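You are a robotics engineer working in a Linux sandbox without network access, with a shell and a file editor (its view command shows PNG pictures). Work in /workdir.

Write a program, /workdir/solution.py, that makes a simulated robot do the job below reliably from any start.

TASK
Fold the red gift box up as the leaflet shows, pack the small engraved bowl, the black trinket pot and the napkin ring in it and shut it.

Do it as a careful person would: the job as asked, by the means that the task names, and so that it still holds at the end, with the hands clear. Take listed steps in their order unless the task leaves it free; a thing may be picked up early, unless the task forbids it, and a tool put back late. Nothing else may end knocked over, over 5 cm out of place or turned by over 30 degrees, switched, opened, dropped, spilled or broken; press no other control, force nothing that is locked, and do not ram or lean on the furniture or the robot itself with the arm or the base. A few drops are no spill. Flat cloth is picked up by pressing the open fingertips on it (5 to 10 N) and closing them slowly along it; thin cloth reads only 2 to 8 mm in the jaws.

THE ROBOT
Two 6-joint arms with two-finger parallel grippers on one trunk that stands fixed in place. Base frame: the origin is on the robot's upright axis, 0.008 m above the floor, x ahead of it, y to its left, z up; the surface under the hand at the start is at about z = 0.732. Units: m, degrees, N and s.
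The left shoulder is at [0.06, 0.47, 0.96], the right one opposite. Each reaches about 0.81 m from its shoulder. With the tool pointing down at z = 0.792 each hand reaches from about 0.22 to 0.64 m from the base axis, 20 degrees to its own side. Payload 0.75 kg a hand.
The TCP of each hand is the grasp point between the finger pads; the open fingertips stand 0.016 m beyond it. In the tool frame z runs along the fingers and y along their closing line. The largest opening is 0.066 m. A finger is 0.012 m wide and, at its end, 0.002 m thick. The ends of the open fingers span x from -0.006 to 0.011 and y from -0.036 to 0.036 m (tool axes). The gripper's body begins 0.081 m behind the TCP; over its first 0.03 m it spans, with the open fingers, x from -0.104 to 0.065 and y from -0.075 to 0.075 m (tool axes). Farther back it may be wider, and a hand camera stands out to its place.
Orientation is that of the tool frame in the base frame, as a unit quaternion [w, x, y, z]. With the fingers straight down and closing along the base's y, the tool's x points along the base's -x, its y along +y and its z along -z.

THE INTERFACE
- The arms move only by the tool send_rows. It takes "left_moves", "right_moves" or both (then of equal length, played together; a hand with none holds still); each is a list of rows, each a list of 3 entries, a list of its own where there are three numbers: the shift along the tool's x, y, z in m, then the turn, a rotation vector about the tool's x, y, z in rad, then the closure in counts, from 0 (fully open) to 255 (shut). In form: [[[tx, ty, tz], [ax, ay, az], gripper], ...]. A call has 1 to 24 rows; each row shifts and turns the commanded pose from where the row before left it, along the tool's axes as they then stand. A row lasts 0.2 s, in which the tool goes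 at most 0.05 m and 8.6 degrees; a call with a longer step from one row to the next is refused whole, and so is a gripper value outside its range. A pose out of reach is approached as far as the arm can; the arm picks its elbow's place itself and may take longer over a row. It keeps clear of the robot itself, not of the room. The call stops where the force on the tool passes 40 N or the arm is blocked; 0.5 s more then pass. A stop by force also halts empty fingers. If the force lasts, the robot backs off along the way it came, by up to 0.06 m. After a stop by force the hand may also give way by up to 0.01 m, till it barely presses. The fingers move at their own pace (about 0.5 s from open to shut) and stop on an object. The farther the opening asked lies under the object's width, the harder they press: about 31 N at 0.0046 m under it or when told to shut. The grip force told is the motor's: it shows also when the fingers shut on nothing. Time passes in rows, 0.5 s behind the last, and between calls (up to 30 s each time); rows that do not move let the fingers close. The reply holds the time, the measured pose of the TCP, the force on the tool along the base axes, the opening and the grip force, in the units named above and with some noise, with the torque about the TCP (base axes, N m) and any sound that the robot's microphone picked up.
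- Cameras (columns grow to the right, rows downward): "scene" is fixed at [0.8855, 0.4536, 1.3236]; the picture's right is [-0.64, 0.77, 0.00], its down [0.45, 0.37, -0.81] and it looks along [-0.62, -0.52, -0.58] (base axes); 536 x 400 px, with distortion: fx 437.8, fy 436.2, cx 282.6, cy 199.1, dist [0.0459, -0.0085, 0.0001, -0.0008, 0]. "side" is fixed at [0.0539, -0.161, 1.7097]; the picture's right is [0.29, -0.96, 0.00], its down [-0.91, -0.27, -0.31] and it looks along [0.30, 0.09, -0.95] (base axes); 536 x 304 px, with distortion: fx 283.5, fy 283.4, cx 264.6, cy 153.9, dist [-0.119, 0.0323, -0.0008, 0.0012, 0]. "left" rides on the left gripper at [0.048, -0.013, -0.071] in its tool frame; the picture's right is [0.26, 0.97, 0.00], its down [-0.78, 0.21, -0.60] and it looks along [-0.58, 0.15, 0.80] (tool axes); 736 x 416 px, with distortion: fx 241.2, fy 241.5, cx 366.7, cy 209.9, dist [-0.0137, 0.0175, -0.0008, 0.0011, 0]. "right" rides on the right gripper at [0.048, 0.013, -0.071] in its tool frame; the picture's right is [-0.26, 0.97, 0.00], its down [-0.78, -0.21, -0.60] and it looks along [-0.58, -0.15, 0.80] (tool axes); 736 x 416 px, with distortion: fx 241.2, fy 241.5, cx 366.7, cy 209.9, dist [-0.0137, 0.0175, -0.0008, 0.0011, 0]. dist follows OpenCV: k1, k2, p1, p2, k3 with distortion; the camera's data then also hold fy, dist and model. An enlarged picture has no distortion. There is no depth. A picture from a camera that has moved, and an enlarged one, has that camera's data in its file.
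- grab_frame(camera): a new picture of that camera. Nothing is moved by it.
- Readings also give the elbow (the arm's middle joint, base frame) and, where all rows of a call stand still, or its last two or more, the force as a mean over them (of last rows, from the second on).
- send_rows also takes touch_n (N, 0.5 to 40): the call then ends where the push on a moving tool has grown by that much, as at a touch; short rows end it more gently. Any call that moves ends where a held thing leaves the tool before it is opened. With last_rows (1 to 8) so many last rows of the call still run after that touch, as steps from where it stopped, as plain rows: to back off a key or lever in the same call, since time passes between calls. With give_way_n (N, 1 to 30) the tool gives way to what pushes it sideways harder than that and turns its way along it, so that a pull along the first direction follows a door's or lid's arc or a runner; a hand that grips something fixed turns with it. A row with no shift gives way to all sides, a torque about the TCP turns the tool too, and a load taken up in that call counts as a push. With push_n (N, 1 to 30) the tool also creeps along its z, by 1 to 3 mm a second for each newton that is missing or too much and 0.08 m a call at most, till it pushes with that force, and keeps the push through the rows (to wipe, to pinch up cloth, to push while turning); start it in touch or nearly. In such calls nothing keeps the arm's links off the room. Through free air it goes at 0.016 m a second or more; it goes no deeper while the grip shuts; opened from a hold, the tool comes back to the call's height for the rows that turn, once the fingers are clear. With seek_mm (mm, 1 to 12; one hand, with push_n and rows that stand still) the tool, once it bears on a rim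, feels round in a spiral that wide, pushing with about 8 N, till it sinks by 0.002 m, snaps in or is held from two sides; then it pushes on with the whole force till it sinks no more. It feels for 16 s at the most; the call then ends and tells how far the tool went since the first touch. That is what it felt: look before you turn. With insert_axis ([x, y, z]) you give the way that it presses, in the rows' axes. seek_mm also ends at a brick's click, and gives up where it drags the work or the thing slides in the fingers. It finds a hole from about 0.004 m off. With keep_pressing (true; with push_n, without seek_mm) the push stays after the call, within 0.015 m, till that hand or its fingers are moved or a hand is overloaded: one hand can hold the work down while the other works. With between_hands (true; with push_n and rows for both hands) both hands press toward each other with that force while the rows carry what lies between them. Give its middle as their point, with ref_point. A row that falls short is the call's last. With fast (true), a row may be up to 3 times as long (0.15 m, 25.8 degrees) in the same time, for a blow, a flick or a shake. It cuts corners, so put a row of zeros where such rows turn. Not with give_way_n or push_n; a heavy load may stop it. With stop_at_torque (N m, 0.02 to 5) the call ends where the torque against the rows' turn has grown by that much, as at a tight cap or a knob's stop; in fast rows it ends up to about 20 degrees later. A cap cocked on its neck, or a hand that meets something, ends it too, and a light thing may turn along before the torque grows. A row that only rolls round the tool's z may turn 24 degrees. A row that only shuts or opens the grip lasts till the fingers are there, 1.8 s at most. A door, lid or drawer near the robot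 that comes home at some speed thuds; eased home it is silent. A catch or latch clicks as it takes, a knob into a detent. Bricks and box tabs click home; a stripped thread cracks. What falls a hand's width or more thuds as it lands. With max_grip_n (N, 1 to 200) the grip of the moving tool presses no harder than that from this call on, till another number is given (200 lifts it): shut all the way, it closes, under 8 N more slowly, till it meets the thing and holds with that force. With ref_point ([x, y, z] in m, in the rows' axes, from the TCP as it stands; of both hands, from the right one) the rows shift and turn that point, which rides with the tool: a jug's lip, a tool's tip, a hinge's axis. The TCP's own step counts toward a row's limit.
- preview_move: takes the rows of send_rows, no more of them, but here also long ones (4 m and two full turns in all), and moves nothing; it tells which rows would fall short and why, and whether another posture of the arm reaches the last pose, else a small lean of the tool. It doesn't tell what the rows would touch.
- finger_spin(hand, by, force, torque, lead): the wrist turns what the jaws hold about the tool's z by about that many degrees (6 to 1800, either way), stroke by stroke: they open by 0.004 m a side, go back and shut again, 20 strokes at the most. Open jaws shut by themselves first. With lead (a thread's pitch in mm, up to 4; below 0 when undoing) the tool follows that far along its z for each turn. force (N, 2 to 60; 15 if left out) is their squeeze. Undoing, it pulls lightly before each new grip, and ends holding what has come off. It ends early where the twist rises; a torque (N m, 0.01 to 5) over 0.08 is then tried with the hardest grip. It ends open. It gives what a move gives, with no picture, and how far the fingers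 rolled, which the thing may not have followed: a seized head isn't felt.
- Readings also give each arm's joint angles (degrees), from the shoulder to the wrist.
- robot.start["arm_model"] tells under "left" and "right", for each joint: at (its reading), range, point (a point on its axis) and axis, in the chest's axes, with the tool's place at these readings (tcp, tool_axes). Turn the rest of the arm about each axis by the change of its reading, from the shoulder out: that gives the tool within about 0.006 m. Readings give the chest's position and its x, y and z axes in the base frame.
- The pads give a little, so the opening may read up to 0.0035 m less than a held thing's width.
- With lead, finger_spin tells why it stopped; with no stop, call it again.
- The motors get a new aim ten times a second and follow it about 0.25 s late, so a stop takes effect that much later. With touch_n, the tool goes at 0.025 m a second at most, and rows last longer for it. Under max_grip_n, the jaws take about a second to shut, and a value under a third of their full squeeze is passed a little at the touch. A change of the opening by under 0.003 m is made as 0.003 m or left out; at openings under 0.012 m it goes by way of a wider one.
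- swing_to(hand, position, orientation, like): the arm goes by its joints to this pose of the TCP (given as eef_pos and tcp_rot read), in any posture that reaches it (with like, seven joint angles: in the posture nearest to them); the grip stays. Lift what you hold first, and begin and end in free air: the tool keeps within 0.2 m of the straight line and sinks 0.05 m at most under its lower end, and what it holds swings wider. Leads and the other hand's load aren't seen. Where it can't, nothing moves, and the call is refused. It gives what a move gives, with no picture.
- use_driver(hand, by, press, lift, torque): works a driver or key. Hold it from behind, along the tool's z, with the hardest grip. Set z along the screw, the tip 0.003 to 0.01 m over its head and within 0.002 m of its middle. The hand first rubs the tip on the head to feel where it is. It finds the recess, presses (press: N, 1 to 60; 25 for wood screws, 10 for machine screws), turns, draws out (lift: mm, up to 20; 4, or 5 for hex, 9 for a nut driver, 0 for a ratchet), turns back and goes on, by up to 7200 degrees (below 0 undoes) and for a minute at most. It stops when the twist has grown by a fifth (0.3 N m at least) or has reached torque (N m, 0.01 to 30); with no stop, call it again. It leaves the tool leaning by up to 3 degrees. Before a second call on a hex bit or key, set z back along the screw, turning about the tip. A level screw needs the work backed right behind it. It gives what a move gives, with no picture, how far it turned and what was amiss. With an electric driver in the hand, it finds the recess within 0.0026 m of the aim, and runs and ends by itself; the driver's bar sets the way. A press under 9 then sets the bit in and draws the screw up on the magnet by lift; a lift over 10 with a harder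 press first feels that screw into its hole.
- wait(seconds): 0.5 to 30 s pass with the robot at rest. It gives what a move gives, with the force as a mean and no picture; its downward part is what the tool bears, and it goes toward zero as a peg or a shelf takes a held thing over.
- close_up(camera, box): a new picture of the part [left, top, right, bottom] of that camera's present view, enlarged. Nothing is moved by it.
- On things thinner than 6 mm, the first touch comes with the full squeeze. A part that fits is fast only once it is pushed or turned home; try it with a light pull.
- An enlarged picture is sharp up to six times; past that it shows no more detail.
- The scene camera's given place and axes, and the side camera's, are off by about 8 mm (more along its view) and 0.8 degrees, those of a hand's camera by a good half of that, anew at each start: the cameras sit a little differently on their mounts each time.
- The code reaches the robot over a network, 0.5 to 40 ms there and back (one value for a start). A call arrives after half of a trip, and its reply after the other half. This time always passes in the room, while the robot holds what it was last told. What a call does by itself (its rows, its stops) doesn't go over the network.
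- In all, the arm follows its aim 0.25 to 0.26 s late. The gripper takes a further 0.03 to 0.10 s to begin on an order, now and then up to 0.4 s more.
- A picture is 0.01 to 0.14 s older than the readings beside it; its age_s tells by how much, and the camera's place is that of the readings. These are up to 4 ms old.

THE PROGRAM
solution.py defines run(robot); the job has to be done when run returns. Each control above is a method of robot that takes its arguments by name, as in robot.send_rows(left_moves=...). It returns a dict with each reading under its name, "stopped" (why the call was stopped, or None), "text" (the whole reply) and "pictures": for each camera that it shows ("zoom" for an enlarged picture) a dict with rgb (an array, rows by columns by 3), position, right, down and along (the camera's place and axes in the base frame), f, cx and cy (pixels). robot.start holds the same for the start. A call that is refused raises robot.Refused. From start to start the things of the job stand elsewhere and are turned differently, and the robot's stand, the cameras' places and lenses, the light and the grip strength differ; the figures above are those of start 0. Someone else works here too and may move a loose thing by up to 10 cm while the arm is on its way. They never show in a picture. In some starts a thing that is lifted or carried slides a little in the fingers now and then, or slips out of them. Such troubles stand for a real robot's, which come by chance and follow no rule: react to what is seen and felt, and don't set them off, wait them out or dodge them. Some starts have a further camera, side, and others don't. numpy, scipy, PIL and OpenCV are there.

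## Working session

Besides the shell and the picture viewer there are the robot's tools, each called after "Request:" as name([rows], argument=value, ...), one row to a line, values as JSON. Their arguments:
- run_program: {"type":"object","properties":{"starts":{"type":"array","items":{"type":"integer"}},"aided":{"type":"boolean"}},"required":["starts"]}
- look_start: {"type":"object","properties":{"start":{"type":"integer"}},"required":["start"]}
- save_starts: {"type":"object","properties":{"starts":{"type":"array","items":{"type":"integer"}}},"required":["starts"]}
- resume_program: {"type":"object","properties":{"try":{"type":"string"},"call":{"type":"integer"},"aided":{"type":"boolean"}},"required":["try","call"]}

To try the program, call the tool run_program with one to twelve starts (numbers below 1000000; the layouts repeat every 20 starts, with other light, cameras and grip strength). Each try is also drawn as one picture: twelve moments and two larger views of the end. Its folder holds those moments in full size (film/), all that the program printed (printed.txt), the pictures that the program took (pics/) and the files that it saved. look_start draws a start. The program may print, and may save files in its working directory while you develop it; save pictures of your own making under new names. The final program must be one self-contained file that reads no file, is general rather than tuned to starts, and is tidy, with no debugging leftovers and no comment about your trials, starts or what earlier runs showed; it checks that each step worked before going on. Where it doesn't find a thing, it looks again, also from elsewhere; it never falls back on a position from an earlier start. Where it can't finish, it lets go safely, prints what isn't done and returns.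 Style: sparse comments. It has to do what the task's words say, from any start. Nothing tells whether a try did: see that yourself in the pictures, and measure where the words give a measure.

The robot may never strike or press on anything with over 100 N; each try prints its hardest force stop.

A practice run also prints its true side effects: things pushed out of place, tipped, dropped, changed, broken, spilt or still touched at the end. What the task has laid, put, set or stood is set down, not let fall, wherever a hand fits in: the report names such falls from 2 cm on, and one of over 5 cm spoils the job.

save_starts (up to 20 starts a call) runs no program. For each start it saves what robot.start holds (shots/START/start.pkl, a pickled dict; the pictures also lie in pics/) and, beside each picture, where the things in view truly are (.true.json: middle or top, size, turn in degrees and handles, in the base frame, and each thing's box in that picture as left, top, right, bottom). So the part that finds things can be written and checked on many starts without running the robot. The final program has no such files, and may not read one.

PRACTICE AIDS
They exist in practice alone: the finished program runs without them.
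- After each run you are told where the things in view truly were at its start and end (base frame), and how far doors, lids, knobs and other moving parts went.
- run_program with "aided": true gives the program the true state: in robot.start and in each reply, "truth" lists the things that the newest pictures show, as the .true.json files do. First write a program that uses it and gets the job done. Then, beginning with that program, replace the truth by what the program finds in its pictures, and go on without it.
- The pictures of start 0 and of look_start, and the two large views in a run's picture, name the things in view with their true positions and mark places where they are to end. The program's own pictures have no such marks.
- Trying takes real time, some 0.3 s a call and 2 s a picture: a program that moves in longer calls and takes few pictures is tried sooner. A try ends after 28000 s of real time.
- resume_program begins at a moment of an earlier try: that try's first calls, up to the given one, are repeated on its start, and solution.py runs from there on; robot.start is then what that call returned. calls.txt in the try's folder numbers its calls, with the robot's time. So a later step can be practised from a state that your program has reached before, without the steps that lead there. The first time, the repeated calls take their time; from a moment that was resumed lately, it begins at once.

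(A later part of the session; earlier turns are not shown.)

```bash
cd /workdir && cat src/i_hands.py
```

```text
from h_items import *  # BUILD-DROP


class Hands(Porter):
    """Moves that touch the card."""

    def tool(self, tip, lean, jaw, offset=0.0):
        """A hand's pose from figures in the box's frame; `tip` places the lowest corner of a fingertip."""
        T = tool(tip, leaning(*lean), jaw, offset)
        return self.frame @ shifted(T, 0.005 * T[:3, 0] * np.clip(10 * T[2, 0], -1, 1))

    def push(self, *force):
        return self.frame[:3, :3] @ np.array(force, float)

    def height(self, arm):
        return lowest(arm.pose, arm.width) - self.frame[2, 3]

    def land(self, arm, level, force):
        """Lower the fingertip onto what lies at `level` and press on it."""
        goal = shifted(arm.goal, Z * (self.frame[2, 3] + level - lowest(arm.goal, arm.opening)))
        self.go(arm, Step(goal, speed=0.004), Step(force=-0.5 * force * Z), Step(force=-force * Z), Step())
        for extra in (3, 6, 9):
            if self.height(arm) < level + 0.002 or np.linalg.norm(arm.force) > 28:
                break
            self.go(arm, Step(force=-(force + extra) * Z))
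        arm.weight = arm.press.copy()

    def hold(self, arm, point, lean, force=22):
        """Pin the card to the table with the shut fingers."""
        self.travel(arm, self.tool(mm(*point, 12), (0, arm.side * lean), -arm.side * X), 0.0)
        self.land(arm, CARD / 2, force)

    def lifting(self, arm):
        """Steps that take the force off where the hand stands, so that it drags nothing, and lift it."""
        return [Step(arm.pose, force=0.4 * arm.press * Z), Step(shifted(arm.pose, 0.004 * Z), force=np.zeros(3)),
                Step(shifted(arm.pose, 0.02 * Z), speed=0.008)]

    def let_go(self, *arms):
        self.play({arm: self.lifting(arm) for arm in arms})

    def back_off(self, arm):
        """Open fingers that hold something, and draw a hand that is low back along them."""
        if self.height(arm) < 0.14:
            if arm.opening < arm.width - 0.001:
                self.grip(arm, min(OPEN, arm.width + 0.016))
            self.go(arm, Step(arm.pose @ pose(None, -0.04 * Z), speed=0.008))

    def shove(self, target, force=12):
        """Press on both ends of the flat blank and take it along."""
        def ease(spot):
            return 0.2 * abs(spot[1]) - abs(min(apply(T, spot)[0] for T in (self.frame, target)) - 0.32)

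        plans = {}
        for arm, ys in ((self.left, (260, 210, 165, 110)), (self.right, (-115, -50))):
            spot = max((mm(x, y, 2) for x in (-70, -35, 0, 35, 75) for y in ys), key=ease)
            tips = [apply(between(self.frame, target, s), spot) for s in np.linspace(0, 1, 5)]
            home = np.cross(Z, unit((arm.shoulder - tips[2]) * [1, 1, 0]))
            for lean in range(0, 31, 3):
                poses = [tool(tip + 0.012 * Z, turn(home, lean) @ -Z, -arm.side * X) for tip in tips]
                if max(map(arm.stretch, poses)) < REACH:
                    break
            else:
                continue
            self.travel(arm, poses[0], 0.0)
            self.land(arm, CARD / 2, force)
            down = arm.goal[:3, 3] - poses[0][:3, 3]
            plans[arm] = [Step(shifted(T, down), force=arm.press + 0.35 * force * unit(b - a), speed=0.006)
                          for T, a, b in zip(poses[1:], tips, tips[1:])] + [Step()]
        self.play(plans)
        self.let_go(*plans)

    def drag(self, target):
        """Take the box along by a side that stands."""
        arm, name, lean = (self.left, "near_side", 15) if self.angles["near_side"] > 60 else (self.right, "far_side", -27)
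        x = 96.5 + 0.7 * (90 - self.angles[name])
        self.travel(arm, self.tool(mm(-arm.side * x, arm.side * 55, 36), (0, lean), -arm.side * X), 0.026)
        self.grip(arm, 0.0)
        self.go(arm, Step(shifted(target @ inv(self.frame) @ arm.pose, 0.001 * Z), speed=0.006), Step())
        self.grip(arm, 0.026)

    def braced(self, arm, steps):
        """Run one hand's steps while the other, which holds the card, meets their sideways force."""
        holder = self.other(arm)
        holder.weight = holder.weight + max(0.0, np.linalg.norm(holder.force) - 32) * Z
        counter = [Step(force=None if s.force is None else holder.weight - 0.7 * s.force * [1, 1, 0]) for s in steps]
        self.play({arm: steps, holder: counter})

    def polar(self, arm, hinge, axis, finger):
        """Radius and angle of one fingertip about a hinge of the lying card."""
        p = apply(inv(self.frame) @ arm.pose, TIP + finger * arm.width / 2 * Y) - hinge
        out = p @ np.cross(Z, axis)
        return math.hypot(out, p[2]), math.degrees(math.atan2(p[2], out))

    def jaw_for(self, arm, out):
        """Closing direction across a flap's edge that keeps the bulky side of the hand from the other hand."""
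        return -arm.side * X if abs(out[0]) > 0.5 else Y

    def lift_flap(self, arm, name, across, length, top, bite):
        """Catch the edge of a flap that lies flat with one fingertip, pushing with `bite` newtons, and raise it by friction."""
        _, hinge, axis, _ = PANELS[name]
        out, along = np.cross(Z, axis), np.abs(axis)
        jaw = self.jaw_for(arm, out)
        push, sideways, angle, reached = bite + 2, 0.0, 0.0, 0.0

        def at(radius, angle, up=0.0):
            tip = hinge + across * along + radius * (turn(axis, angle) @ out) + (up - 0.001) * Z
            return self.tool(tip, 5 * out[:2], jaw, OPEN / 2 * (jaw @ out))

        def force(angle):
            return self.push(*sideways * along - push * turn(axis, angle) @ out)

        def adjust(angle):
            felt = arm.felt @ self.frame[:3, :3]
            radial = -felt @ out / max(0.5, math.cos(math.radians(angle)))
            return (np.clip(push + 0.8 * (np.interp(angle, [16, 30], [bite, 6]) - radial), 6, bite + 7),
                    np.clip(sideways - 0.7 * felt @ along, -4, 4))

        self.travel(arm, at(length + 0.005, 0, 0.01), OPEN)
        self.land(arm, -CARD / 2, 7)
        down = arm.press.copy()
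        self.braced(arm, [Step(at(length, 0, -0.001), force=force(0) + down, speed=0.001), Step()])
        self.braced(arm, [Step(force=force(0) + s * down) for s in (1, 0.8, 0.6, 0.4, 0.2, 0)])
        hinge = hinge + out * np.clip(self.polar(arm, hinge, axis, jaw @ out)[0] - length, -0.006, 0.006)
        while reached < top and angle < top + 25:
            speed = 0.003 if angle else 0.001
            angle += math.degrees((0.008 if angle else 0.005) / length)
            self.braced(arm, [Step(at(length, angle), force=force(angle), speed=speed)])
            radius, there = self.polar(arm, hinge, axis, jaw @ out)
            if radius < length - 0.0065:
                break
            reached = there
            push, sideways = adjust(there)
        self.braced(arm, [Step(at(length + 0.005, max(reached, 8) + 4), force=np.zeros(3), speed=0.002),
                          Step(at(length + 0.014, max(reached, 8)), speed=0.005)])
        self.angles[name] = max(0.0, 0.5 * (reached - 10))

    def sweep_flap(self, name, across, length, top, lean, outward):
        """Push a flap that stands off the table from outside with one finger's pad, over to `top`, and let it set."""
        arm = self.left
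        _, hinge, axis, _ = PANELS[name]
        out = np.cross(Z, axis)
        jaw, lean = self.jaw_for(arm, out), outward * out[:2] + lean * np.abs(axis[:2])

        def at(angle, off=0.0):
            R = turn(axis, angle)
            edge = R @ (length * out - (CARD / 2 + off) * Z)
            tip = edge - 0.01 * R @ out if angle > 80 else edge - 0.01 * Z
            tip[2] = max(tip[2], 0.001)
            return self.tool(hinge + across * np.abs(axis) + tip, lean, jaw, OPEN / 2 * (jaw @ out))

        def force(angle):
            R = turn(axis, angle)
            return self.push(*angle / 28 * R[:, 2] * [1, 1, angle > 90] - np.interp(angle, [40, 70], [5, 0]) * R @ out)

        start = max(8, self.angles[name] - 3)
        angles = np.linspace(start, top, math.ceil((top - start) / 10) + 1)
        self.travel(arm, shifted(at(start), 0.01 * self.push(*out)), OPEN, clear=0.075)
        self.braced(arm, [Step(at(a), force=force(a), speed=0.004 if a < 60 else 0.006) for a in angles] + [Step()])
        self.rest(7)
        self.braced(arm, [Step(at(a, 0.002), force=np.zeros(3), speed=0.01) for a in np.linspace(top, 55, 10)])
        self.angles[name] = 0.64 * (top - 10)

    def fold_ear(self, arm, sx):
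        """Swing an ear of a standing side round with the outer finger, pushing low down."""
        side = "far_side" if sx > 0 else "near_side"

        def at(x, y, opening=OPEN):
            T = self.tool(mm(sx * (x - 500 * opening), arm.side * y, 10), (0, arm.side * 11), -arm.side * X)
            return Step(T, opening, speed=0.007)

        self.travel(arm, at(np.interp(self.angles[side], [75, 90], [135, 120]), 123).T, OPEN)
        self.go(arm, at(98, 125), at(82, 122), at(67, 114), at(57, 100), at(54, 80), at(55, 62), at(61, 53), Step())
        self.rest(6)
        # Leaving toward the middle draws the side most of the way upright again.
        self.go(arm, at(46, 54, 0.055), at(35, 66, 0.04), at(30, 85, 0.03))
        if self.angles["front"] < 80:
            self.angles[side] = min(self.angles[side], 78.0)

    def right_side(self, sx):
        """Push a side that leans out upright."""
        arm = self.right

        def at(x, push=0):
            return Step(self.tool(mm(sx * (x - 33), -62, 38), (0, -14), X), force=self.push(-sx * push, 0, 0), speed=0.004)

        self.travel(arm, at(125).T, OPEN, clear=0.11)
        self.braced(arm, [at(96, 5), Step(), Step()])
        self.rest(7)
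        self.braced(arm, [at(112)])
        self.angles["far_side" if sx > 0 else "near_side"] = 87.0

    def push_front(self):
        """Get under the lifted inner wall and push the front wall up by it."""
        def at(y, z, push=0):
            return Step(self.tool(mm(0, y, z), (0, -28), Y), 0.0, self.push(0, push, 0), 0.004)

        self.travel(self.right, at(-209, 1).T, 0.0)
        self.braced(self.right, [at(-197, 1, 4), at(-189, 21, 4), at(-175, 48, 3), at(-133, 84, 2), at(-101, 93, 2),
                                 at(-80, 93, 1), at(-105, 90), at(-135, 80), at(-165, 65)])
        self.angles.update(front=35, top=5, inner=17)

    def crease_top(self):
        """Break the stiff crease at the front wall's top, with the pads keeping the crease beside it straight."""
        arm = self.right

        def at(front, top, opening=0.0, off=0.0):
            along = turn(-X, front + top) @ Y
            tip = -HALF_Y * Y - WALL * turn(-X, front) @ Y + (0.002 - off) * along
            return Step(self.frame @ tool(tip, along, Y), opening, speed=0.006)

        front, top = self.angles["front"] + 5, 0.5 * (self.angles["top"] + self.angles["inner"])
        self.travel(arm, at(front, top, off=0.07).T, 0.056, clear=0.11)
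        self.go(arm, at(front, top, 0.056), at(52, 3, 0.02), Step())
        self.grip(arm, 0.0)
        self.go(arm, at(35, 35), at(20, 70), at(8, 100), at(4, 122), Step())
        self.rest(7)
        self.go(arm, at(10, 90), at(18, 66))
        self.grip(arm, 0.04)
        self.go(arm, at(18, 66, 0.04, 0.07))
        self.angles.update(front=16, top=58, inner=16)

    def roll_front(self):
        """Raise the front wall with one finger and bring the inner wall down over the ears with the other."""
        arm, down = self.right, 0

        def at(y, z, lean, opening=66):
            T = self.tool(mm(20, y, z), (0, -lean), Y, -opening / 2000)
            return Step(T, opening / 1000, self.push(0, lean / 30, -down), 0.004)

        def on_wall(front, up):
            return at(*(turn(-X, front) @ [0, -up, -1.6] - 86.5 * Y)[1:], 42 + front / 8)

        start = self.angles["front"] - 7 if self.angles["front"] > 35 else 2
        self.travel(arm, on_wall(start, 75).T, OPEN, clear=0.11)
        self.braced(arm, [on_wall(front, 45) for front in np.linspace(start, 82, 8)])
        down = 3
        for z, lean, opening in ((41, 52, 55), (38, 52, 44), (37, 42, 40), (37, 32, 38), (36, 22, 38), (36, 12, 39),
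                                 (35, 3, 40), (33, 0, 35), (30, 0, 30), (24, 0, 30), (17, 0, 30), (16, 0, 30)):
            self.braced(arm, [at(-93, z, lean, opening)])
            down = np.clip(down + 350 * (arm.pose - arm.goal)[2, 3], 0, 15)
        if self.height(arm) > 0.03:
            raise Failed("the inner wall won't roll over")

    def rock_wall(self):
        """Pinch the rolled wall and rock it, so that its tabs ride over the floor to their slots."""
        arm = self.right
        low = Step(arm.goal, force=-10 * Z, speed=0.004)
        for tilt in (10, 12, 14, 14, 14):
            self.grip(arm, 0.0)
            upright = pose(arm.goal[:3, :3], arm.pose[:3, 3])
            self.go(arm, *[Step(about(apply(upright, TIP), self.frame[:3, 0], angle) @ upright, force=np.zeros(3), speed=0.004)
                           for angle in (tilt, tilt, tilt, tilt, -4, -4, 0, 0)])
            if arm.width < 0.005:
                break
            if arm.width < 0.0105:
                return self.go(arm, Step(arm.pose, force=-4 * Z))
            self.rest(3)
            self.grip(arm, 0.03)
            self.go(arm, low, Step())
        raise Failed("the inner wall won't lie against the front wall")

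    def seat_tabs(self, heard):
        """Press on the top of the pinched wall with the other hand till the tabs click home."""
        left, right = self.left, self.right
        self.let_go(left)
        wall = apply(inv(self.frame) @ right.pose, TIP) * Y
        above = self.tool(wall + mm(-72, 3, 68), (-21, 12), 0.45 * Y - X)
        beside = shifted(above, self.push(-0.01, 0.07, 0.01))
        self.travel(left, beside, 0.0, clear=0.07)
        self.go(left, Step(above, speed=0.012), Step())
        self.land(left, 0.057, 14)
        for force in (26, 29, 32, 32, 32, 32):
            home = self.clicks > heard
            self.grip(right, 0.0, 5)
            while -left.press[2] < force and np.linalg.norm(left.force) < 31:
                self.go(left, Step(force=left.press - 3 * Z))
            self.rest(5)
            if home:
                break
            self.grip(right, 0.0)
        self.grip(right, 0.034)
        self.go(left, *self.lifting(left), beside)

    def hold_wall(self, y, lean, force):
        """Press on the top of the finished front wall, with the fingertips across its creases."""
        self.travel(self.right, self.tool(mm(0, y, 66), (0, -lean), X), 0.0, clear=0.075)
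        self.land(self.right, WALL + CARD / 2, force)

    def crease_back(self):
        """Raise the back wall by the lid's near wing, which leaves the lid's own crease straight."""
        arm, tilt = self.left, self.angles["near_wing"] - 90
        T = self.tool(mm(-92 + 0.44 * tilt, 205, 25), (0, 0), -X)
        T = about(apply(T, TIP), self.frame[:3, 1], tilt) @ about(apply(T, TIP), self.frame[:3, 0], -36) @ T

        def at(back):
            return about(apply(self.frame, HALF_Y * Y), self.frame[:3, 0], back) @ T

        self.travel(arm, at(self.angles["back"]), 0.026)
        self.grip(arm, 0.0)
        self.go(arm, *[Step(at(back), speed=0.008) for back in np.linspace(self.angles["back"], 56, 9)])
        self.rest(7)
        self.go(arm, *[Step(at(back), speed=0.008) for back in (42, 28)])
        self.grip(arm, 0.026)
        self.go(arm, arm.goal @ pose(None, -0.05 * Z))

    def on_lid(self, back, lid, out=None, lean=None, down=0, speed=0.008):
        """A step for the left fingertip: on the lid's outside, `out` mm from its crease, or else under its far edge."""
        T = panel_poses(np.eye(4), {"back": back, "lid": lid})["lid"]
        tip = apply(T, mm(0, 139.7 + out, -1.6)) if out else apply(T, mm(0, 304.8, 0)) - 0.035 * Z
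        lean = lean or np.interp(tip[2], [0.02, 0.12], [32, 42])
        return Step(self.tool(tip, (-8, lean), Y), 0.0, -down * Z, speed)

    def raise_lid(self):
        """Push the back wall upright by the lid's far edge."""
        arm, back = self.left, self.angles["back"] + 0.75 * self.angles["lid"]
        steps = [self.on_lid(b, min(10, b / 4)) for b in np.linspace(back - 3, 60, 6)]
        self.travel(arm, shifted(steps[0].T, self.push(0, 0.025, 0)), 0.0, clear=self.tallest + 0.02)
        self.go(arm, *steps, self.on_lid(75, 14, 135), self.on_lid(88, 16, 135))

    def on_tuck(self, lid, tuck):
        T = panel_poses(np.eye(4), {"back": 88, "lid": lid, "tuck": tuck})["tuck"]
        tip = apply(T, mm(0, 333, -1.6)) - mm(0, 9.3, 3.7)
        return Step(self.tool(tip, (0, -22), X), 0.0, self.push(0, 2.5, 0), 0.003)

    def tuck_in(self):
        """Fold the upright lid down while the right hand steers its flap in behind the front wall."""
        left, right = self.left, self.right

        def lid(angle, down):
            return [self.on_lid(88, angle, 60, 35, down, 0.003), Step()]

        self.go(left, self.on_lid(88, 34, 130, 45), self.on_lid(88, 47, 130, 45, 0, 0.005),
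                self.on_lid(88, 58, 130, 42, 0, 0.005), self.on_lid(88, 64, 110, 38, 1, 0.003), *lid(69, 3))
        self.go(right, *self.lifting(right)[:2], self.tool(mm(0, -106, 62), (0, -35), X),
                self.tool(mm(0, -104, 82), (0, -22), X), self.on_tuck(69, 90), self.on_tuck(69, 105), Step())
        self.play({right: [self.on_tuck(75, 105), Step(), self.on_tuck(79, 103)], left: lid(75, 3) + lid(79, 3) + lid(82, 5)})
        self.go(right, Step(self.tool(mm(0, -115, 66), (0, -22), X), force=np.zeros(3)))
        self.go(left, *lid(92, 4), *lid(92, 9), *lid(92, 14))
        self.rest(7)
        self.let_go(left)
```

```bash
cd /workdir && cat src/j_job.py
```

```text
from i_hands import *  # BUILD-DROP


# Where the box lies for its folds: x, y, and a point of its frame that needs table under it and room from the robot.
FAR_SIDE_PLACE = (0.345, 0.06)
NEAR_SIDE_PLACE = (0.402, -0.03, mm(-155, 30, 0))
WALLS_PLACE = (0.373, -0.005)
FRONT_PLACE = (0.388, -0.01)
FAR_WING_PLACE = (0.355, -0.09)
LID_PLACE = (0.392, -0.1, mm(-143, 210, 0))
BEYOND_FAR_SIDE = mm(210, 32, 75)

# A flap that is lifted off the table. `lift` and `sweep` say where the right hand holds (x, y) and where along the edge
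# the left hand works, in mm; `leans` are the right hand's, then the left's along the edge and outward.
Flap = collections.namedtuple("Flap", "place length lift sweep leans overbend least")
FLAPS = {"far_side": Flap(FAR_SIDE_PLACE, WALL, (-55, 50, 60), (-55, 5, 60), (28, 12, 5), 150, 74),
         "near_side": Flap(NEAR_SIDE_PLACE, WALL, (52, 15, 30), (52, -15, 60), (21, 0, 5), 150, 74),
         "far_wing": Flap(FAR_WING_PLACE, 0.046, (-18, 181, 208), (-15, 172, 265), (31, 10, 5), 152, 89),
         "near_wing": Flap(LID_PLACE, 0.046, (18, 181, 208), (0, 170, 265), (32, 10, 5), 156, 89),
         "tuck": Flap(LID_PLACE, 0.0444, (0, 180, 0), (0, 180, 0), (32, 0, 28), 132, 72)}
SPOTS = np.array([mm(-50, 28, 1.6), mm(50, 28, 1.6), mm(0, -28, 1.6)])


class Job(Hands):
    """The steps of the job. Each looks at what it has done and tells whether it worked."""

    def place_for(self, x, y, touch=None):
        """A place for the box, turned a little and drawn in where the leaflet stands near."""
        needs, spare = carried(panel_poses(np.eye(4), self.angles)), 0.003
        if self.angles["far_side"] < 60:
            needs, spare = np.vstack([needs, BEYOND_FAR_SIDE]), 0.012
        places = []
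        for yaw in range(-4, 9, 2):
            T = pose(turn(Z, yaw), [x, y, self.frame[2, 3]])
            if touch is not None:
                short = max(x + touch[0] - apply(T, touch)[0], 0.008 - apply(inv(self.edge) @ T, touch)[0])
                T = shifted(T, [short, -1.2 * max(0.0, short), 0])
            lack = max(0.0, 0.012 - self.leaflet_gap(apply(T, needs)))
            places.append((lack + 0.0006 * abs(yaw), shifted(T, -min(lack, spare) * X)))
        return min(places, key=lambda place: place[0])[1]

    def is_at(self, target, slack):
        off = inv(target) @ self.frame
        errors = [apply(off, 0.05 * Y)[0] / 0.004, off[1, 3] / 0.007, bearing(off[:3, 0]) / 1.7]
        return np.abs(errors).max() < slack

    def look_over(self, *folded):
        self.see([self.look(self.right, -0.1), self.look(self.left, 0.13)], *folded)

    def bring(self, place, slack=1):
        aim = target = self.place_for(*place)
        flat = self.angles["far_side"] < 60
        for tries in range(7):
            self.look_over()
            if self.is_at(target, (2.5 if flat else slack) + 0.15 * tries):
                return
            if tries > 1:
                aim = shifted(aim, np.clip(0.8 * (target - self.frame)[:3, 3], -0.01, 0.01))
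            (self.shove if flat else self.drag)(aim)
            self.frame = target
        raise Failed("the box can't be brought into place")

    def lay_out(self):
        self.bring(FAR_SIDE_PLACE)
        return self.refine()

    def fold_flap(self, name):
        flap, view = FLAPS[name], 0.1 if "side" in name else 0.25
        self.bring(flap.place, 3 if name == "tuck" else 1)
        top = flap.overbend
        for bite in (9, 11, 13, 13):
            if self.angles[name] >= flap.least:
                break
            if self.angles[name] < 25:
                self.hold_and_see(flap.lift[:2], flap.leans[0], view + 0.07)
                self.lift_flap(self.left, name, flap.lift[2] / 1000, flap.length, 38, bite)
            elif self.angles[name] > 60:
                top = min(168, top + 1.3 * (flap.least + 4 - self.angles[name]))
            self.hold_and_see(flap.sweep[:2], flap.leans[0], view + 0.05)
            self.sweep_flap(name, flap.sweep[2] / 1000, flap.length, top, *flap.leans[1:])
            for ear in (k for k in FOLDS if PANELS[k][0] == name):
                self.angles[ear], self.doubts[ear] = -11.0, 4
            self.see([self.look(self.left, view)], name)
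        self.let_go(self.right)
        return self.angles[name] >= flap.least

    def hold_and_see(self, point, lean, view):
        self.look(self.left, view)
        if self.right.press.any():
            self.let_go(self.right)
        self.hold(self.right, point, lean)
        self.see([self.shot(self.left)])

    def fold_ears(self, arm, least):
        end = "_back_ear" if arm is self.left else "_front_ear"
        ears = {"far" + end: 1, "near" + end: -1}
        self.bring(WALLS_PLACE, 2.5)
        if self.angles["front"] > 80:
            self.hold_wall(-83, 20, 20)
        else:
            self.hold(self.other(arm), (0, -45 * arm.side), 28, 18)
        self.see([self.look(arm, 0.07 * arm.side)], *ears)
        for name, sx in ears.items():
            if self.angles[name] < least:
                self.fold_ear(arm, sx)
        self.see([self.look(arm, 0.07 * arm.side)], *ears)
        self.let_go(self.other(arm))
        return min(self.angles[name] for name in ears) >= least

    def see_front(self):
        """Measure the front wall, and tell whether it stands locked."""
        x, y, _ = self.frame[:3, 3]
        self.doubts.update(top=3, inner=3)
        self.see([self.look(self.right, -0.1, 0.17), self.view(self.right, x - 0.06, y - 0.14, 0.15, 0, -5, 35)], "front")
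        return self.angles["front"] > 72 and self.clicks > 0

    def raise_front(self):
        for bite in (8, 10, 12, 12, 12, 12, 12, 12):
            self.see_front()
            if self.angles["top"] + self.angles["inner"] > 55:
                return
            if apply(panel_poses(np.eye(4), self.angles)["inner"], mm(0, -196, 0))[2] < 0.006:
                self.lift_flap(self.right, "inner", 0.0, 0.0495, 50, bite)
            elif self.angles["front"] < 20:
                self.push_front()
            else:
                self.crease_top()
        raise Failed("the front wall can't be raised")

    def fold_front(self):
        if not self.see_front():
            self.bring(FRONT_PLACE, 1.5)
            self.hold(self.left, (0, 60), 26)
            self.raise_front()
            for sx in (1, -1):
                self.right_side(sx)
            self.see_front()
            heard = self.clicks
            self.roll_front()
            self.rock_wall()
            self.seat_tabs(heard)
            self.look(self.left, 0.13)
            self.angles.update(front=90, top=90, inner=90)
            if not self.see_front():
                return False
        for name in ("front", "top", "inner", "far_front_ear", "near_front_ear", "far_side", "near_side"):
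            self.angles[name], self.doubts[name] = 89.5, 0.3
        return True

    def see_lid(self):
        """Measure the back wall and the lid from the side."""
        y = self.frame[1, 3]
        self.park(self.left)
        shots = [self.view(self.left, 0.25, y + out, 0.23, -10, 5, heading) for out, heading in ((0.25, -40), (0.17, -20))]
        self.angles = search_wall(shots, self.frame, self.angles, "back")
        self.doubts["back"] = self.doubts["lid"] = 2
        self.see(shots)
        self.park(self.left)

    def raise_back(self):
        if "back" not in self.doubts:
            self.bring(LID_PLACE, 2.5)
        self.hold(self.right, (0, -15), 18)
        self.see_lid()
        if self.angles["back"] < 12:
            self.crease_back()
            self.see_lid()
        if self.angles["back"] > 12:
            self.raise_lid()
            self.rest(7)
            self.go(self.left, *[self.on_lid(back, 10) for back in (70, 55, 40, 28)])
            self.see_lid()
        self.let_go(self.right)
        return self.angles["back"] > 30

    def packed(self):
        """The middles of the rims that show in the box."""
        shots = [self.look(self.right, y) for y in (-0.06, -0.01)]
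        self.see(shots)
        xs, ys = (np.arange(v - 0.11, v + 0.11, 0.001) for v in self.frame[:2, 3])
        rims = find_rims(shots, xs, ys, self.table + CARD + RIM_HEIGHT)
        return [centre for _, centre, _ in rims if np.abs(apply(inv(self.frame), centre)).max() < 0.08]

    def pack(self):
        packed = self.packed()
        if len(packed) < 3:
            self.find_items(3 - len(packed))
        while self.items and len(packed) < 3:
            held, opening = self.pick(self.items[-1])
            self.items.pop()
            spots = apply(self.frame, SPOTS if opening > 0.03 else SPOTS[::-1])
            spot = max(spots, key=lambda spot: min([0.06] + [np.linalg.norm((spot - c)[:2]) for c in packed]))
            self.put(held, opening, spot, packed + self.items)
            packed = self.packed()
        return len(packed) >= 3

    def shut(self):
        self.hold_wall(-87, 35, 13)
        self.see_lid()
        self.raise_lid()
        self.tuck_in()
        self.park(self.right)
        self.rest(10)
        self.see_lid()
        return self.angles["back"] + self.angles["lid"] > 175

    def withdraw(self):
        """Set down what is held, let go of the card and take both hands clear."""
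        for arm in self.arms.values():
            arm.relax()
        moves = [self.put_back] + [functools.partial(move, arm) for move in (self.back_off, self.park)
                                   for arm in self.arms.values()]
        for move in moves:
            with contextlib.suppress(Failed, self.robot.Refused):
                move()

    def attempt(self, step, *details):
        lost = False
        for _ in range(8):
            try:
                if lost:
                    self.search()
                lost = False
                if step(*details):
                    return True
            except (Failed, self.robot.Refused) as trouble:
                print("Trouble:", trouble)
                self.withdraw()
                lost = isinstance(trouble, Lost)
        return False

    def steps(self):
        return [("finding the box", self.survey),
                ("making room", self.clear_table),
                ("laying the box straight", self.lay_out),
                ("the far side", self.fold_flap, "far_side"),
                ("the near side", self.fold_flap, "near_side"),
                ("the back ears", self.fold_ears, self.left, 75),
                ("the front ears", self.fold_ears, self.right, 80),
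                ("the front wall", self.fold_front),
                ("squaring the back ears", self.fold_ears, self.left, 86),
                ("the far lid wing", self.fold_flap, "far_wing"),
                ("the near lid wing", self.fold_flap, "near_wing"),
                ("the lid flap", self.fold_flap, "tuck"),
                ("the back wall", self.raise_back),
                ("packing", self.pack),
                ("shutting the lid", self.shut)]


def run(robot):
    job = Job(robot)
    steps = job.steps()
    while steps and job.attempt(*steps[0][1:]):
        steps.pop(0)
    if steps:
        job.withdraw()
        print("Not done:", ", ".join(step[0] for step in steps))
```

```bash
cd /workdir && cat src/d_arm.py && cat src/dev.py
```

```text
from c_vision import *  # BUILD-DROP


TIP = np.array([0.0025, 0.0, 0.016])
OPEN = 0.066
WRIST, REACH = 0.2, 0.56
PLATE = np.array([0.165, np.inf, 0.83])
# Per joint: stiffness (N m per degree), friction's play (degrees), and play and sag per N m of weight borne.
STIFFNESS = np.array([3.0, 4.2, 3.5, 0.6, 0.8, 0.5])
PLAY = np.array([0.165, 0.46, 0.39, 0.17, 0.21, 0.22])
LOADED_PLAY = np.array([0, 0.1, 0, 0, 0, 0])
SAG = np.array([0, 0.21, 0.08, 0.5, 0.3, 0])


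class Failed(Exception):
    pass


class Lost(Failed):
    pass


def mm(*p):
    return np.array(p, float) / 1000


def leaning(dx, dy):
    """Direction of the fingers when the hand leans toward +x by dx and toward +y by dy degrees."""
    return -unit([math.tan(math.radians(dx)), math.tan(math.radians(dy)), 1])


def lowest(T, opening):
    """Height of the lowest corner of the fingertips."""
    return apply(T, [TIP + [x, y * opening / 2, 0] for x in (-0.005, 0.005) for y in (1, -1)])[:, 2].min()


def tool(tip, along, jaw, offset=0.0):
    """Tool pose with the fingers along `along`, closing along `jaw`, and the tip point `offset` up the jaw at `tip`."""
    z = unit(along)
    y = unit(jaw - z * (np.asarray(jaw) @ z))
    R = np.c_[np.cross(y, z), y, z]
    return pose(R, np.asarray(tip) - R @ (TIP + offset * Y))


def read_pose(reply, hand):
    w, x, y, z = reply[hand + "_tcp_rot"]
    return pose(Rotation.from_quat([x, y, z, w]).as_matrix(), reply[hand + "_eef_pos"])


class Arm:
    """One arm: the motors' readings, their calibration and the pose last commanded."""

    def __init__(self, start, hand):
        self.hand, self.side = hand, 1 if hand == "left" else -1
        self.chain = Chain(start["arm_model"][hand], np.array(start["chest position"]))
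        self.shoulder = self.chain.point[1]
        self.offsets = np.zeros(6)
        self.nominal_mount = inv(self.chain.tool) @ camera_reading(start["pictures"][hand])
        self.mount = self.nominal_mount.copy()
        self.update(start)
        self.command, self.adrift = read_pose(start, hand), True
        self.opening = OPEN
        self.relax()

    def relax(self):
        """Aim at where the hand is, with no force."""
        self.aim, self.lead, self.press, self.weight = self.q.copy(), np.zeros(6), np.zeros(3), np.zeros(3)

    def update(self, reply):
        joints = np.array(reply[self.hand + "_joint angles"], float)[self.chain.real]
        self.q = self.chain.ik(read_pose(reply, self.hand), joints)[0]
        self.width = reply[self.hand + "_width"]
        self.force = np.array(reply[self.hand + "_force"])

    @property
    def pose(self):
        return self.chain.fk(self.q + self.offsets)

    @property
    def goal(self):
        return self.chain.fk(self.aim + self.offsets)

    def joints(self, T, seed=None):
        q, ok = self.chain.ik(T, (self.aim if seed is None else seed) + self.offsets)
        return q - self.offsets, ok and q[2] > 17

    def stretch(self, T):
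        return np.linalg.norm(apply(T, -WRIST * Z) - self.shoulder)

    def posture(self, T):
        """The joints for T with the wrist bent down and rolled least from where it is, or None."""
        way = T[:3, 3] - self.shoulder
        waist = self.aim[0] + self.chain.axis[0, 2] * bearing(way, apply(self.goal, -WRIST * Z) - self.shoulder)
        ends = [self.joints(T, np.r_[waist, self.aim[1:3], 0, 70, roll]) for roll in (-120, 0, 120)]
        ends = [q for q, ok in ends if ok and q[4] > 10 and abs(q[5]) < 172]
        return min(ends, key=lambda q: abs(q[5] - self.aim[5]), default=None)

    def loads(self, q):
        """Joint torques from the arm's weight, and per newton pushed at the fingertip."""
        T, points, axes = self.chain.links(q)
        elbow, wrist = points[2], points[4]
        masses = [(1, 0.8, 0.7 * elbow + 0.3 * points[1]), (2, 0.32, 0.65 * elbow + 0.35 * wrist),
                  (3, 0.41, 0.15 * elbow + 0.85 * wrist), (4, 0.12, wrist + 0.045 * T[:3, 2]),
                  (5, 0.6, apply(T, [-0.012, 0, -0.1]))]
        weight = sum(9.81 * mass * (np.cross(Z, place - points) * axes).sum(1) * (np.arange(6) <= link)
                     for link, mass, place in masses)
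        return weight, np.cross(axes, apply(T, TIP) - points)

    def lead_to(self, T, force):
        """The command that brings the tool to T, each joint led through its friction, and presses with `force`."""
        q, ok = self.joints(T)
        if not ok:
            raise Failed(f"the {self.hand} arm can't reach {np.round(T[:3, 3], 3)}")
        self.lead = np.clip(self.lead + (q - self.aim) / 0.08, -1, 1)
        self.aim = q
        weight, levers = self.loads(q)
        return self.chain.fk(q + self.lead * (PLAY + LOADED_PLAY * np.abs(weight)) - SAG * weight
                             + levers @ force / STIFFNESS)

    @property
    def felt(self):
        """The force that the fingertip exerts, from how far the joints trail their command."""
        weight, levers = self.loads(self.q)
        trail = self.chain.ik(self.command, self.q)[0] - self.q + SAG * weight
        play = PLAY + LOADED_PLAY * np.abs(weight)
        return np.linalg.lstsq(levers / (STIFFNESS * play)[:, None], trail / play, rcond=None)[0]


class Step:
    """A waypoint of one hand; what is left out stays as it was."""

    def __init__(self, T=None, opening=None, force=None, speed=0.025):
        self.T, self.opening, self.force, self.speed = T, opening, force, speed


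class Mover:
    def __init__(self, robot):
        self.robot = robot
        self.arms = {hand: Arm(robot.start, hand) for hand in HANDS}
        self.left, self.right = self.arms.values()
        self.clicks = 0

    def other(self, arm):
        return self.right if arm is self.left else self.left

    def took(self, reply):
        self.reply = reply
        self.clicks += reply["text"].count("click")
        for arm in self.arms.values():
            arm.update(reply)
            if reply["stopped"] or "out of reach" in reply["text"]:
                arm.command, arm.adrift = read_pose(reply, arm.hand), True
        return reply

    def swing(self, arm, T):
        """Go by the joints, after which the commanded pose is known again."""
        q, _ = arm.joints(T, arm.q)
        command = arm.chain.fk(q)
        x, y, z, w = Rotation.from_matrix(command[:3, :3]).as_quat()
        like = np.zeros(7)
        like[arm.chain.real] = q
        self.took(self.robot.swing_to(hand=arm.hand, position=command[:3, 3].tolist(), orientation=[w, x, y, z],
                                      like=like.tolist()))
        arm.command, arm.adrift = command, False
        arm.relax()

    def play(self, plans, carrying=False):
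        """Run the hands through their lists of steps, side by side."""
        try:
            track = list(self.commands(plans))
            while track:
                track = self.send(track)
                stop = self.reply["stopped"]
                if stop and (carrying or "left the tool" not in stop) or "out of reach" in self.reply["text"]:
                    raise Failed(stop or "a pose was out of reach")
        except Failed:
            for arm in plans:
                arm.relax()
            raise

    def commands(self, plans):
        for i in range(max(map(len, plans.values()))):
            legs = {}
            for arm, steps in plans.items():
                step = steps[i] if i < len(steps) else Step()
                start = arm.goal
                legs[arm] = (start, start if step.T is None else step.T, arm.opening,
                             arm.opening if step.opening is None else step.opening, arm.press,
                             arm.press if step.force is None else np.asarray(step.force, float), step.speed)
            count = max(max(1, math.ceil(gap(a, b)[0] / speed), math.ceil(gap(a, b)[1] / min(7, 500 * speed)))
                        for a, b, *_, speed in legs.values())
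            for s in np.arange(1, count + 1) / count:
                row = {arm: (arm.command, arm.opening) for arm in self.arms.values()}
                for arm, (a, b, open0, open1, press0, press1, _) in legs.items():
                    arm.opening, arm.press = open0 + s * (open1 - open0), press0 + s * (press1 - press0)
                    row[arm] = arm.lead_to(between(a, b, s), arm.press), arm.opening
                yield row

    def send(self, track):
        """Send as much of a track of commands as one call takes, and return the part that didn't run."""
        rows, done, counts = {arm: [] for arm in track[0]}, 0, []
        while done < len(track) and len(counts) < 24:
            counts.append(done)
            ways = [gap(arm.command, T) for arm, (T, _) in track[done].items()]
            parts = max(math.ceil(max(distance / 0.049, angle / 8.4, 1e-9)) for distance, angle in ways)
            for arm, (T, opening) in track[done].items():
                there = between(arm.command, T, 1 / parts)
                row, arm.command = inv(arm.command) @ there, there
                rows[arm].append([row[:3, 3].tolist(), rotvec(row[:3, :3]).tolist(), round(255 * (1 - opening / OPEN))])
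            done += parts == 1
        reply = self.took(self.robot.send_rows(**{arm.hand + "_moves": r for arm, r in rows.items()}))
        row = re.search(r"row (\d+)", reply["stopped"] or "")
        return track[counts[int(row[1]) - 1] if row else done:]

    def go(self, arm, *steps, carrying=False):
        self.play({arm: [s if isinstance(s, Step) else Step(s) for s in steps]}, carrying)

    def grip(self, arm, opening, most=200):
        arm.opening = opening
        row = [[0, 0, 0], [0, 0, 0], round(255 * (1 - opening / OPEN))]
        self.took(self.robot.send_rows(**{arm.hand + "_moves": [row] * 2}, max_grip_n=most))

    def rest(self, seconds):
        self.took(self.robot.wait(seconds=seconds))

    def shot(self, arm):
        return Shot(self.robot.grab_frame(camera=arm.hand)["pictures"][arm.hand], arm)
from j_job import *  # BUILD-DROP
import pickle,time
np.set_printoptions(precision=1, suppress=True, linewidth=200)
SHORT={'front wall':'F','wall top':'T','inner wall':'I','back wall':'B','lid':'L','lid flap':'K','left side':'nS','right side':'fS','left front ear':'nFE','right front ear':'fFE','left back ear':'nBE','right back ear':'fBE','left lid wing':'nW','right lid wing':'fW'}
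LONG={'front wall':'front','wall top':'top','inner wall':'inner','back wall':'back','lid':'lid','lid flap':'tuck','left side':'near_side','right side':'far_side','left front ear':'near_front_ear','right front ear':'far_front_ear','left back ear':'near_back_ear','right back ear':'far_back_ear','left lid wing':'near_wing','right lid wing':'far_wing'}
ITEMS=('small engraved bowl','black trinket pot','napkin ring')
def tdict(truth): return {x['name'].replace('red gift box','').strip():x for x in truth or []}
def trueframe(truth):
    T=truth if isinstance(truth,dict) else tdict(truth)
    return pose(turn(Z,T['']['yaw']),T['']['centre'])
def I(v,k=1000): return ','.join(str(round(c*k)) for c in v)
def FS(F): return I(F[:3,3])+f'y{bearing(F[:3,0]):.0f}'
import builtins
def print(*a,**k):
    with open('log.txt','a') as f: builtins.print(*a,file=f)
    if str(a[0]).startswith(('Trouble','STOP','REACH','Not done','END')) or LOUD: 'Trouble: stopped' in ' '.join(map(str,a)) or builtins.print(' '.join(map(str,a))[:170])
LOUD=False
rims0=find_rims
def find_rims(shots,xs,ys,h,least=.42,steep=0.,**k):
    r=rims0(shots,xs,ys,h,.2,steep,**k); print('rims',len(shots),*[f'{s:.2f}@{I(c[:2])}r{_*1000:.0f}' for s,c,_ in r[:5 if len(shots)>1 else 2]]); return [x for x in r if x[0]>least]
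track0=track
def track(*a):
    r=track0(*a); Job.found=r[2]; return r
import traceback
def where(): return '>'.join(f.name for f in traceback.extract_stack() if hasattr(Job,f.name) and f.name not in('took','send','play','go','braced','attempt'))[-40:]
class Dev(Job):
    dry=False; n=0; save=True
    def __init__(s,robot):
        super().__init__(robot); s.truth=tdict(robot.start.get('truth')); s.told={}; s.cams={k:p for k,p in robot.start['pictures'].items() if k not in HANDS}
    def changes(s):
        now={SHORT[k]:f"{round(x['now'])}" for k,x in s.truth.items() if k in SHORT}
        for k,n in zip(('',)+ITEMS,('box','bowl','pot','ring')):
            if k in s.truth: x=s.truth[k]; now[n]=I(x['centre'])+(f"y{x['yaw']:.0f}" if not k else '')+(f"t{x['tilt']}" if x['tilt'] else '')
        out=[f'{k}={v}' for k,v in now.items() if s.told.get(k,'0')!=v]; s.told=now
        return ' '.join(sorted(out))
    def say(s,tag,*arms):
        if s.dry: return
        out=''
        for a in arms:
            P=apply(inv(s.frame)@a.pose,TIP); G=apply(inv(s.frame)@a.goal,TIP)
            out+=f" {a.hand[0]}[{I(P)}] e[{I(P-G)}] F[{I(a.felt,1)}][{I(a.force,1)}] w{a.width*1000:.0f}"
        print(f'{s.robot.calls} {tag}{out} | {s.changes()}',flush=True)
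    def took(s,reply):
        s.truth.update(tdict(reply.get('truth')))
        for l in reply['text'].splitlines():
            if 'heard' in l: print('SOUND',l[:80])
        if 'out of reach' in reply['text']: print('REACH',*[l[:10]+l[l.find('row'):] for l in reply['text'].splitlines() if 'out of reach' in l])
        if reply['stopped']: print('STOP',s.robot.calls,where(),reply['stopped'][11:].replace('the force on the tool passed its limit at','').split(' (the read')[0].split(';')[0])
        for h in HANDS:
            if np.linalg.norm(reply[h+'_force'])>33: print('high',s.robot.calls,where(),h,I(reply[h+'_force'],1))
        return super().took(reply)
    def shot(s,arm):
        if s.dry: return None
        r=s.robot.grab_frame(camera=arm.hand); s.truth.update(tdict(r.get('truth'))); sh=Shot(r['pictures'][arm.hand],arm); sh.raw=(arm.hand,s.robot.calls,arm.q.copy(),arm.width,r['pictures'][arm.hand]); return sh
    def snap(s,tag,p=(0,0,0),size=0.3,cam='scene'):
        if s.dry: return
        if cam in HANDS: r=s.robot.grab_frame(camera=cam)
        else:
            v=s.cams[cam]; H,W=v['rgb'].shape[:2]; c=apply(inv(camera_reading(v))@s.frame,p); px=c[:2]/c[2]*v['f']+[v['cx'],v['cy']]; w=size/c[2]*v['f']/2; h=w*H/W
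            x0=min(max(0,px[0]-w),W-2*w); y0=min(max(0,px[1]-h),H-2*h)
            r=s.robot.close_up(camera=cam,box=[int(x0),int(y0),int(x0+2*w),int(y0+2*h)])
        s.truth.update(tdict(r.get('truth')))
        im=next(iter(r['pictures'].values()))['rgb'][...,::-1].copy(); cv2.putText(im,str(tag),(5,22),0,.7,(0,255,255),2)
        cv2.imwrite(f's{s.n:03d}.jpg',im); s.n+=1
    def see(s,shots,*folded):
        if s.dry:
            seen=s.__dict__.setdefault('dry_seen',{})
            for k in folded:
                seen[k]=seen.get(k,0)+1
                if k=='front': continue
                s.angles[k]=([0,20] if k=='top' else [0,85,85,90] if '_ear' in k else [78 if k=='tuck' else 92 if 'wing' in k else 86])[:seen[k]][-1]
            return
        if s.save: pickle.dump(dict(raw=[x.raw for x in shots],folded=folded,frame=s.frame,angles=dict(s.angles),doubts=dict(s.doubts),truth=s.truth,cal={h:(a.mount,a.offsets,a.nominal_mount,a.chain.__dict__) for h,a in s.arms.items()}),open(f'see{s.robot.calls:03d}.pkl','wb'))
        try: super().see(shots,*folded)
        finally: s.say(f'see {s.found:.2f} {FS(s.frame)} '+' '.join(f'{SHORT[t]}{s.angles[k]:.0f}' for t,k in LONG.items() if k in folded or 'front' in folded and k in('top','inner') or t in s.truth and abs(s.truth[t]['now']-s.angles[k])>4 and abs(s.angles[k])>.5 and s.doubts.get(k,0)!=.3 or k in('back','lid') and s.angles['back']>3))
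    watch=False
    def lift_flap(s,arm,name,*a):
        super().lift_flap(arm,name,*a)
        if not s.dry: print('lifted',name,round(s.angles[name]))
    def rock_wall(s):
        s.say('rolled',s.right); s.right.dry_width=.009; s.watch=True
        try: super().rock_wall()
        finally: s.watch=False; s.right.dry_width=0; s.say('rocked',s.right)
    def seat_tabs(s,*a):
        s.watch=True
        try: super().seat_tabs(*a)
        finally: s.watch=False
    def rest(s,t):
        super().rest(t)
        if s.watch: s.say('rest',s.left,s.right)
    def keep(s,name):
        if s.dry: return
        d={k:v for k,v in s.__dict__.items() if k not in('robot','reply','left','right','table_shots','card')}
        pickle.dump(freeze(d),open(f'{name}_{s.robot.calls}.pkl','wb')); print('KEEP',name,s.robot.calls)
class Counted:
    def __init__(s,r,n=0): s.r=r; s.calls=n; s.start=r.start; s.Refused=r.Refused
    def __getattr__(s,k):
        f=getattr(s.r,k)
        def g(**a): s.calls+=1; return f(**a)
        return g
def freeze(o):
    if type(o).__name__ in('Arm','Chain'): return ('OBJ',type(o).__name__,freeze(o.__dict__))
    if isinstance(o,dict): return {k:freeze(v) for k,v in o.items()}
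    return o
def thaw(o):
    if isinstance(o,tuple) and len(o)==3 and isinstance(o[0],str) and o[0]=='OBJ':
        c=globals()[o[1]]; x=c.__new__(c); x.__dict__.update(thaw(o[2])); return x
    if isinstance(o,dict): return {k:thaw(v) for k,v in o.items()}
    return o
def proceed(s,first=0,last=99):
    for i,st in list(enumerate(s.steps()))[first:last]:
        s.phase=st[0]; s.keep(f'{i:02d}'); print('==',i,st[0])
        if not s.attempt(*st[1:]): print('Not done',i,st[0]); s.withdraw(); break
    if not s.dry: s.told={}; print('END',' '.join(w for w in s.changes().split() if w[0] in 'BFKLT'))
def begin(robot,path=None,cls=None):
    cls=cls or Dev
    if getattr(robot,'dry',False) is True:
        s=robot.s=cls(robot); s.dry=True; s.lids=[(0,0),(16,0),(41,3),(41,3),(88,92)]; return s
    if not path: return cls(Counted(robot))
    import glob
    f=glob.glob('/workdir/runs/'+path+'_*.pkl')[0]
    s=cls.__new__(cls); s.__dict__.update(thaw(pickle.load(open(f,'rb')))); s.robot=Counted(robot,int(f[:-4].split('_')[-1])); s.reply=dict(robot.start); s.n=0
    s.left,s.right=s.arms['left'],s.arms['right']; s.told={}
    return s
```

```bash
cd /workdir && ls runs/105_start408 | head -40; cat runs/105_start408/printed.txt | cut -c1-200 | tail -40; grep -n "Trouble\|STOP\|stopped" runs/105_start408/log.txt | head
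```

```text
00_0.pkl
01_28.pkl
02_90.pkl
03_154.pkl
04_200.pkl
05_244.pkl
06_271.pkl
07_290.pkl
08_403.pkl
09_414.pkl
10_458.pkl
11_500.pkl
12_629.pkl
13_684.pkl
14_755.pkl
calls.txt
film
film.png
log.txt
pics
printed.txt
see095.pkl
see105.pkl
see115.pkl
see125.pkl
see158.pkl
see168.pkl
see173.pkl
see192.pkl
see199.pkl
see204.pkl
see212.pkl
see217.pkl
see236.pkl
see243.pkl
see248.pkl
see256.pkl
see260.pkl
see270.pkl
see275.pkl
STOP 517 fold_flap>lift_flap>lift_flap row 3 (left hand):  40 N
STOP 539 fold_flap>lift_flap>lift_flap row 7 (left hand):  40 N
STOP 561 fold_flap>lift_flap>lift_flap row 7 (left hand):  40 N
STOP 583 fold_flap>lift_flap>lift_flap row 7 (left hand):  42 N
END B=88 F=90 K=87 L=93 T=94
96:STOP 517 fold_flap>lift_flap>lift_flap row 3 (left hand):  40 N
97:Trouble: stopped in row 3 (left hand): the force on the tool passed its limit at 40 N (the readings are from after the stop); the commanded pose is now the measured one
100:STOP 539 fold_flap>lift_flap>lift_flap row 7 (left hand):  40 N
101:Trouble: stopped in row 7 (left hand): the force on the tool passed its limit at 40 N (the readings are from after the stop); the commanded pose is now the measured one
104:STOP 561 fold_flap>lift_flap>lift_flap row 7 (left hand):  40 N
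105:Trouble: stopped in row 7 (left hand): the force on the tool passed its limit at 40 N (the readings are from after the stop); the commanded pose is now the measured one
108:STOP 583 fold_flap>lift_flap>lift_flap row 7 (left hand):  42 N
109:Trouble: stopped in row 7 (left hand): the force on the tool passed its limit at 42 N (the readings are from after the stop); the commanded pose is now the measured one
```

```bash
cd /workdir && sed -n 85,125p runs/105_start408/log.txt | cut -c1-200; sed -n 505,520p runs/105_start408/calls.txt | cut -c1-300; grep -h "high" runs/105_*/log.txt | cut -c1-120 | head -50
```

```text
462 see 0.95 358,-92,748y3  | I=86 box=354,-96,747y2
470 see 0.93 391,-98,748y-0  | box=388,-101,747y-1
475 see 0.91 391,-98,748y-0  | box=388,-102,747y-1
lifted near_wing 16
492 see 0.91 386,-103,748y-0  | box=383,-107,747y-1 nW=19
499 see 0.88 384,-104,748y-0 nW93 | box=381,-109,747y-1 nW=94
KEEP 11 500
== 11 the lid flap
504 see 0.95 382,-109,748y-0  | box=379,-113,747y-1
509 see 0.89 382,-109,748y-0  | 
high 516 fold_flap>lift_flap>lift_flap left -9,24,28
STOP 517 fold_flap>lift_flap>lift_flap row 3 (left hand):  40 N
Trouble: stopped in row 3 (left hand): the force on the tool passed its limit at 40 N (the readings are from after the stop); the commanded pose is now the measured one
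527 see 0.95 382,-109,748y-0  | box=378,-113,747y-1
532 see 0.89 381,-110,748y-0  | 
STOP 539 fold_flap>lift_flap>lift_flap row 7 (left hand):  40 N
Trouble: stopped in row 7 (left hand): the force on the tool passed its limit at 40 N (the readings are from after the stop); the commanded pose is now the measured one
549 see 0.95 381,-110,748y-0  | 
554 see 0.90 381,-110,748y-0  | 
STOP 561 fold_flap>lift_flap>lift_flap row 7 (left hand):  40 N
Trouble: stopped in row 7 (left hand): the force on the tool passed its limit at 40 N (the readings are from after the stop); the commanded pose is now the measured one
571 see 0.95 381,-110,748y-0  | box=378,-114,747y-1
576 see 0.90 381,-110,748y-0  | 
STOP 583 fold_flap>lift_flap>lift_flap row 7 (left hand):  42 N
Trouble: stopped in row 7 (left hand): the force on the tool passed its limit at 42 N (the readings are from after the stop); the commanded pose is now the measured one
593 see 0.95 381,-110,748y-0  | 
598 see 0.89 381,-111,748y-0  | box=377,-114,747y-1
high 605 fold_flap>lift_flap>lift_flap left -9,25,28
lifted tuck 15
620 see 0.89 378,-114,748y-1  | K=15 box=374,-119,747y-1
628 see 0.89 377,-114,748y-1 K80 | K=79
KEEP 12 629
== 12 the back wall
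633 see 0.95 376,-117,748y-0  | box=373,-121,747y-1
641 see 0.95 390,-101,748y-1  | box=386,-105,747y-1
649 see 0.94 390,-99,748y-1  | 
665 see 0.91 390,-100,748y-1 B18 L2 | B=20 L=-1 box=386,-106,747y-1 nW=93
681 see 0.91 390,-101,748y-0 B38 L4 | B=41 L=0
KEEP 13 684
== 13 packing
688 see 0.84 389,-102,748y-1 B38 L4 | B=40 box=385,-107,747y-1
505 990.3 s send_rows
506 990.3 s grab_frame
507 993.7 s send_rows
508 995.4 s send_rows
509 995.4 s grab_frame
510 1000.9 s send_rows
511 1001.8 s send_rows
512 1003.5 s send_rows
513 1004.2 s send_rows
514 1005.0 s send_rows
515 1005.7 s send_rows
516 1007.6 s send_rows
517 1008.7 s send_rows
518 1010.5 s send_rows
519 1012.2 s send_rows
520 1016.7 s send_rows
high 288 ld_front>raise_front>lift_flap>lift_flap left -4,11,33
high 314 ld_front>raise_front>lift_flap>lift_flap left -2,15,30
high 486 fold_flap>lift_flap>lift_flap right 20,12,23
high 208 fold_flap>lift_flap>lift_flap right 18,6,28
high 205 fold_flap>lift_flap>lift_flap right -5,-6,33
high 315 ld_front>raise_front>lift_flap>lift_flap left 1,7,33
high 390 fold_front>seat_tabs>seat_tabs left 8,-14,31
high 391 fold_front>seat_tabs>seat_tabs>rest>rest left 6,-14,31
high 392 fold_front>seat_tabs>seat_tabs>grip left 7,-15,30
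high 393 fold_front>seat_tabs>seat_tabs>grip left 6,-15,30
high 394 fold_front>seat_tabs>seat_tabs>rest>rest left 6,-15,31
high 395 fold_front>seat_tabs>seat_tabs>grip left 6,-13,31
high 516 fold_flap>lift_flap>lift_flap left -9,24,28
high 605 fold_flap>lift_flap>lift_flap left -9,25,28
high 157 fold_flap>lift_flap>lift_flap right -11,-3,31
high 196 fold_flap>lift_flap>lift_flap right 21,14,26
high 374 fold_front>seat_tabs>seat_tabs left 8,-17,30
high 375 fold_front>seat_tabs>seat_tabs>rest>rest left 6,-15,32
high 376 fold_front>seat_tabs>seat_tabs>grip left 5,-15,31
high 475 fold_flap>lift_flap>lift_flap right 0,-2,33
high 476 fold_flap>hold_and_see>look>view right 1,-2,34
high 202 fold_flap>lift_flap>lift_flap right 18,7,28
high 209 fold_flap>lift_flap>lift_flap right -1,-2,34
high 210 fold_flap>hold_and_see>look>view right -2,-2,34
high 304 ld_front>raise_front>lift_flap>lift_flap left 1,10,33
high 379 fold_front>seat_tabs>seat_tabs>rest>rest left 6,-12,30
high 466 fold_flap>lift_flap>lift_flap right 20,15,25
high 199 fold_flap>lift_flap>lift_flap right 22,13,23
high 476 fold_flap>lift_flap>lift_flap right 0,-5,34
high 477 fold_flap>hold_and_see>look>view right -2,-3,34
```

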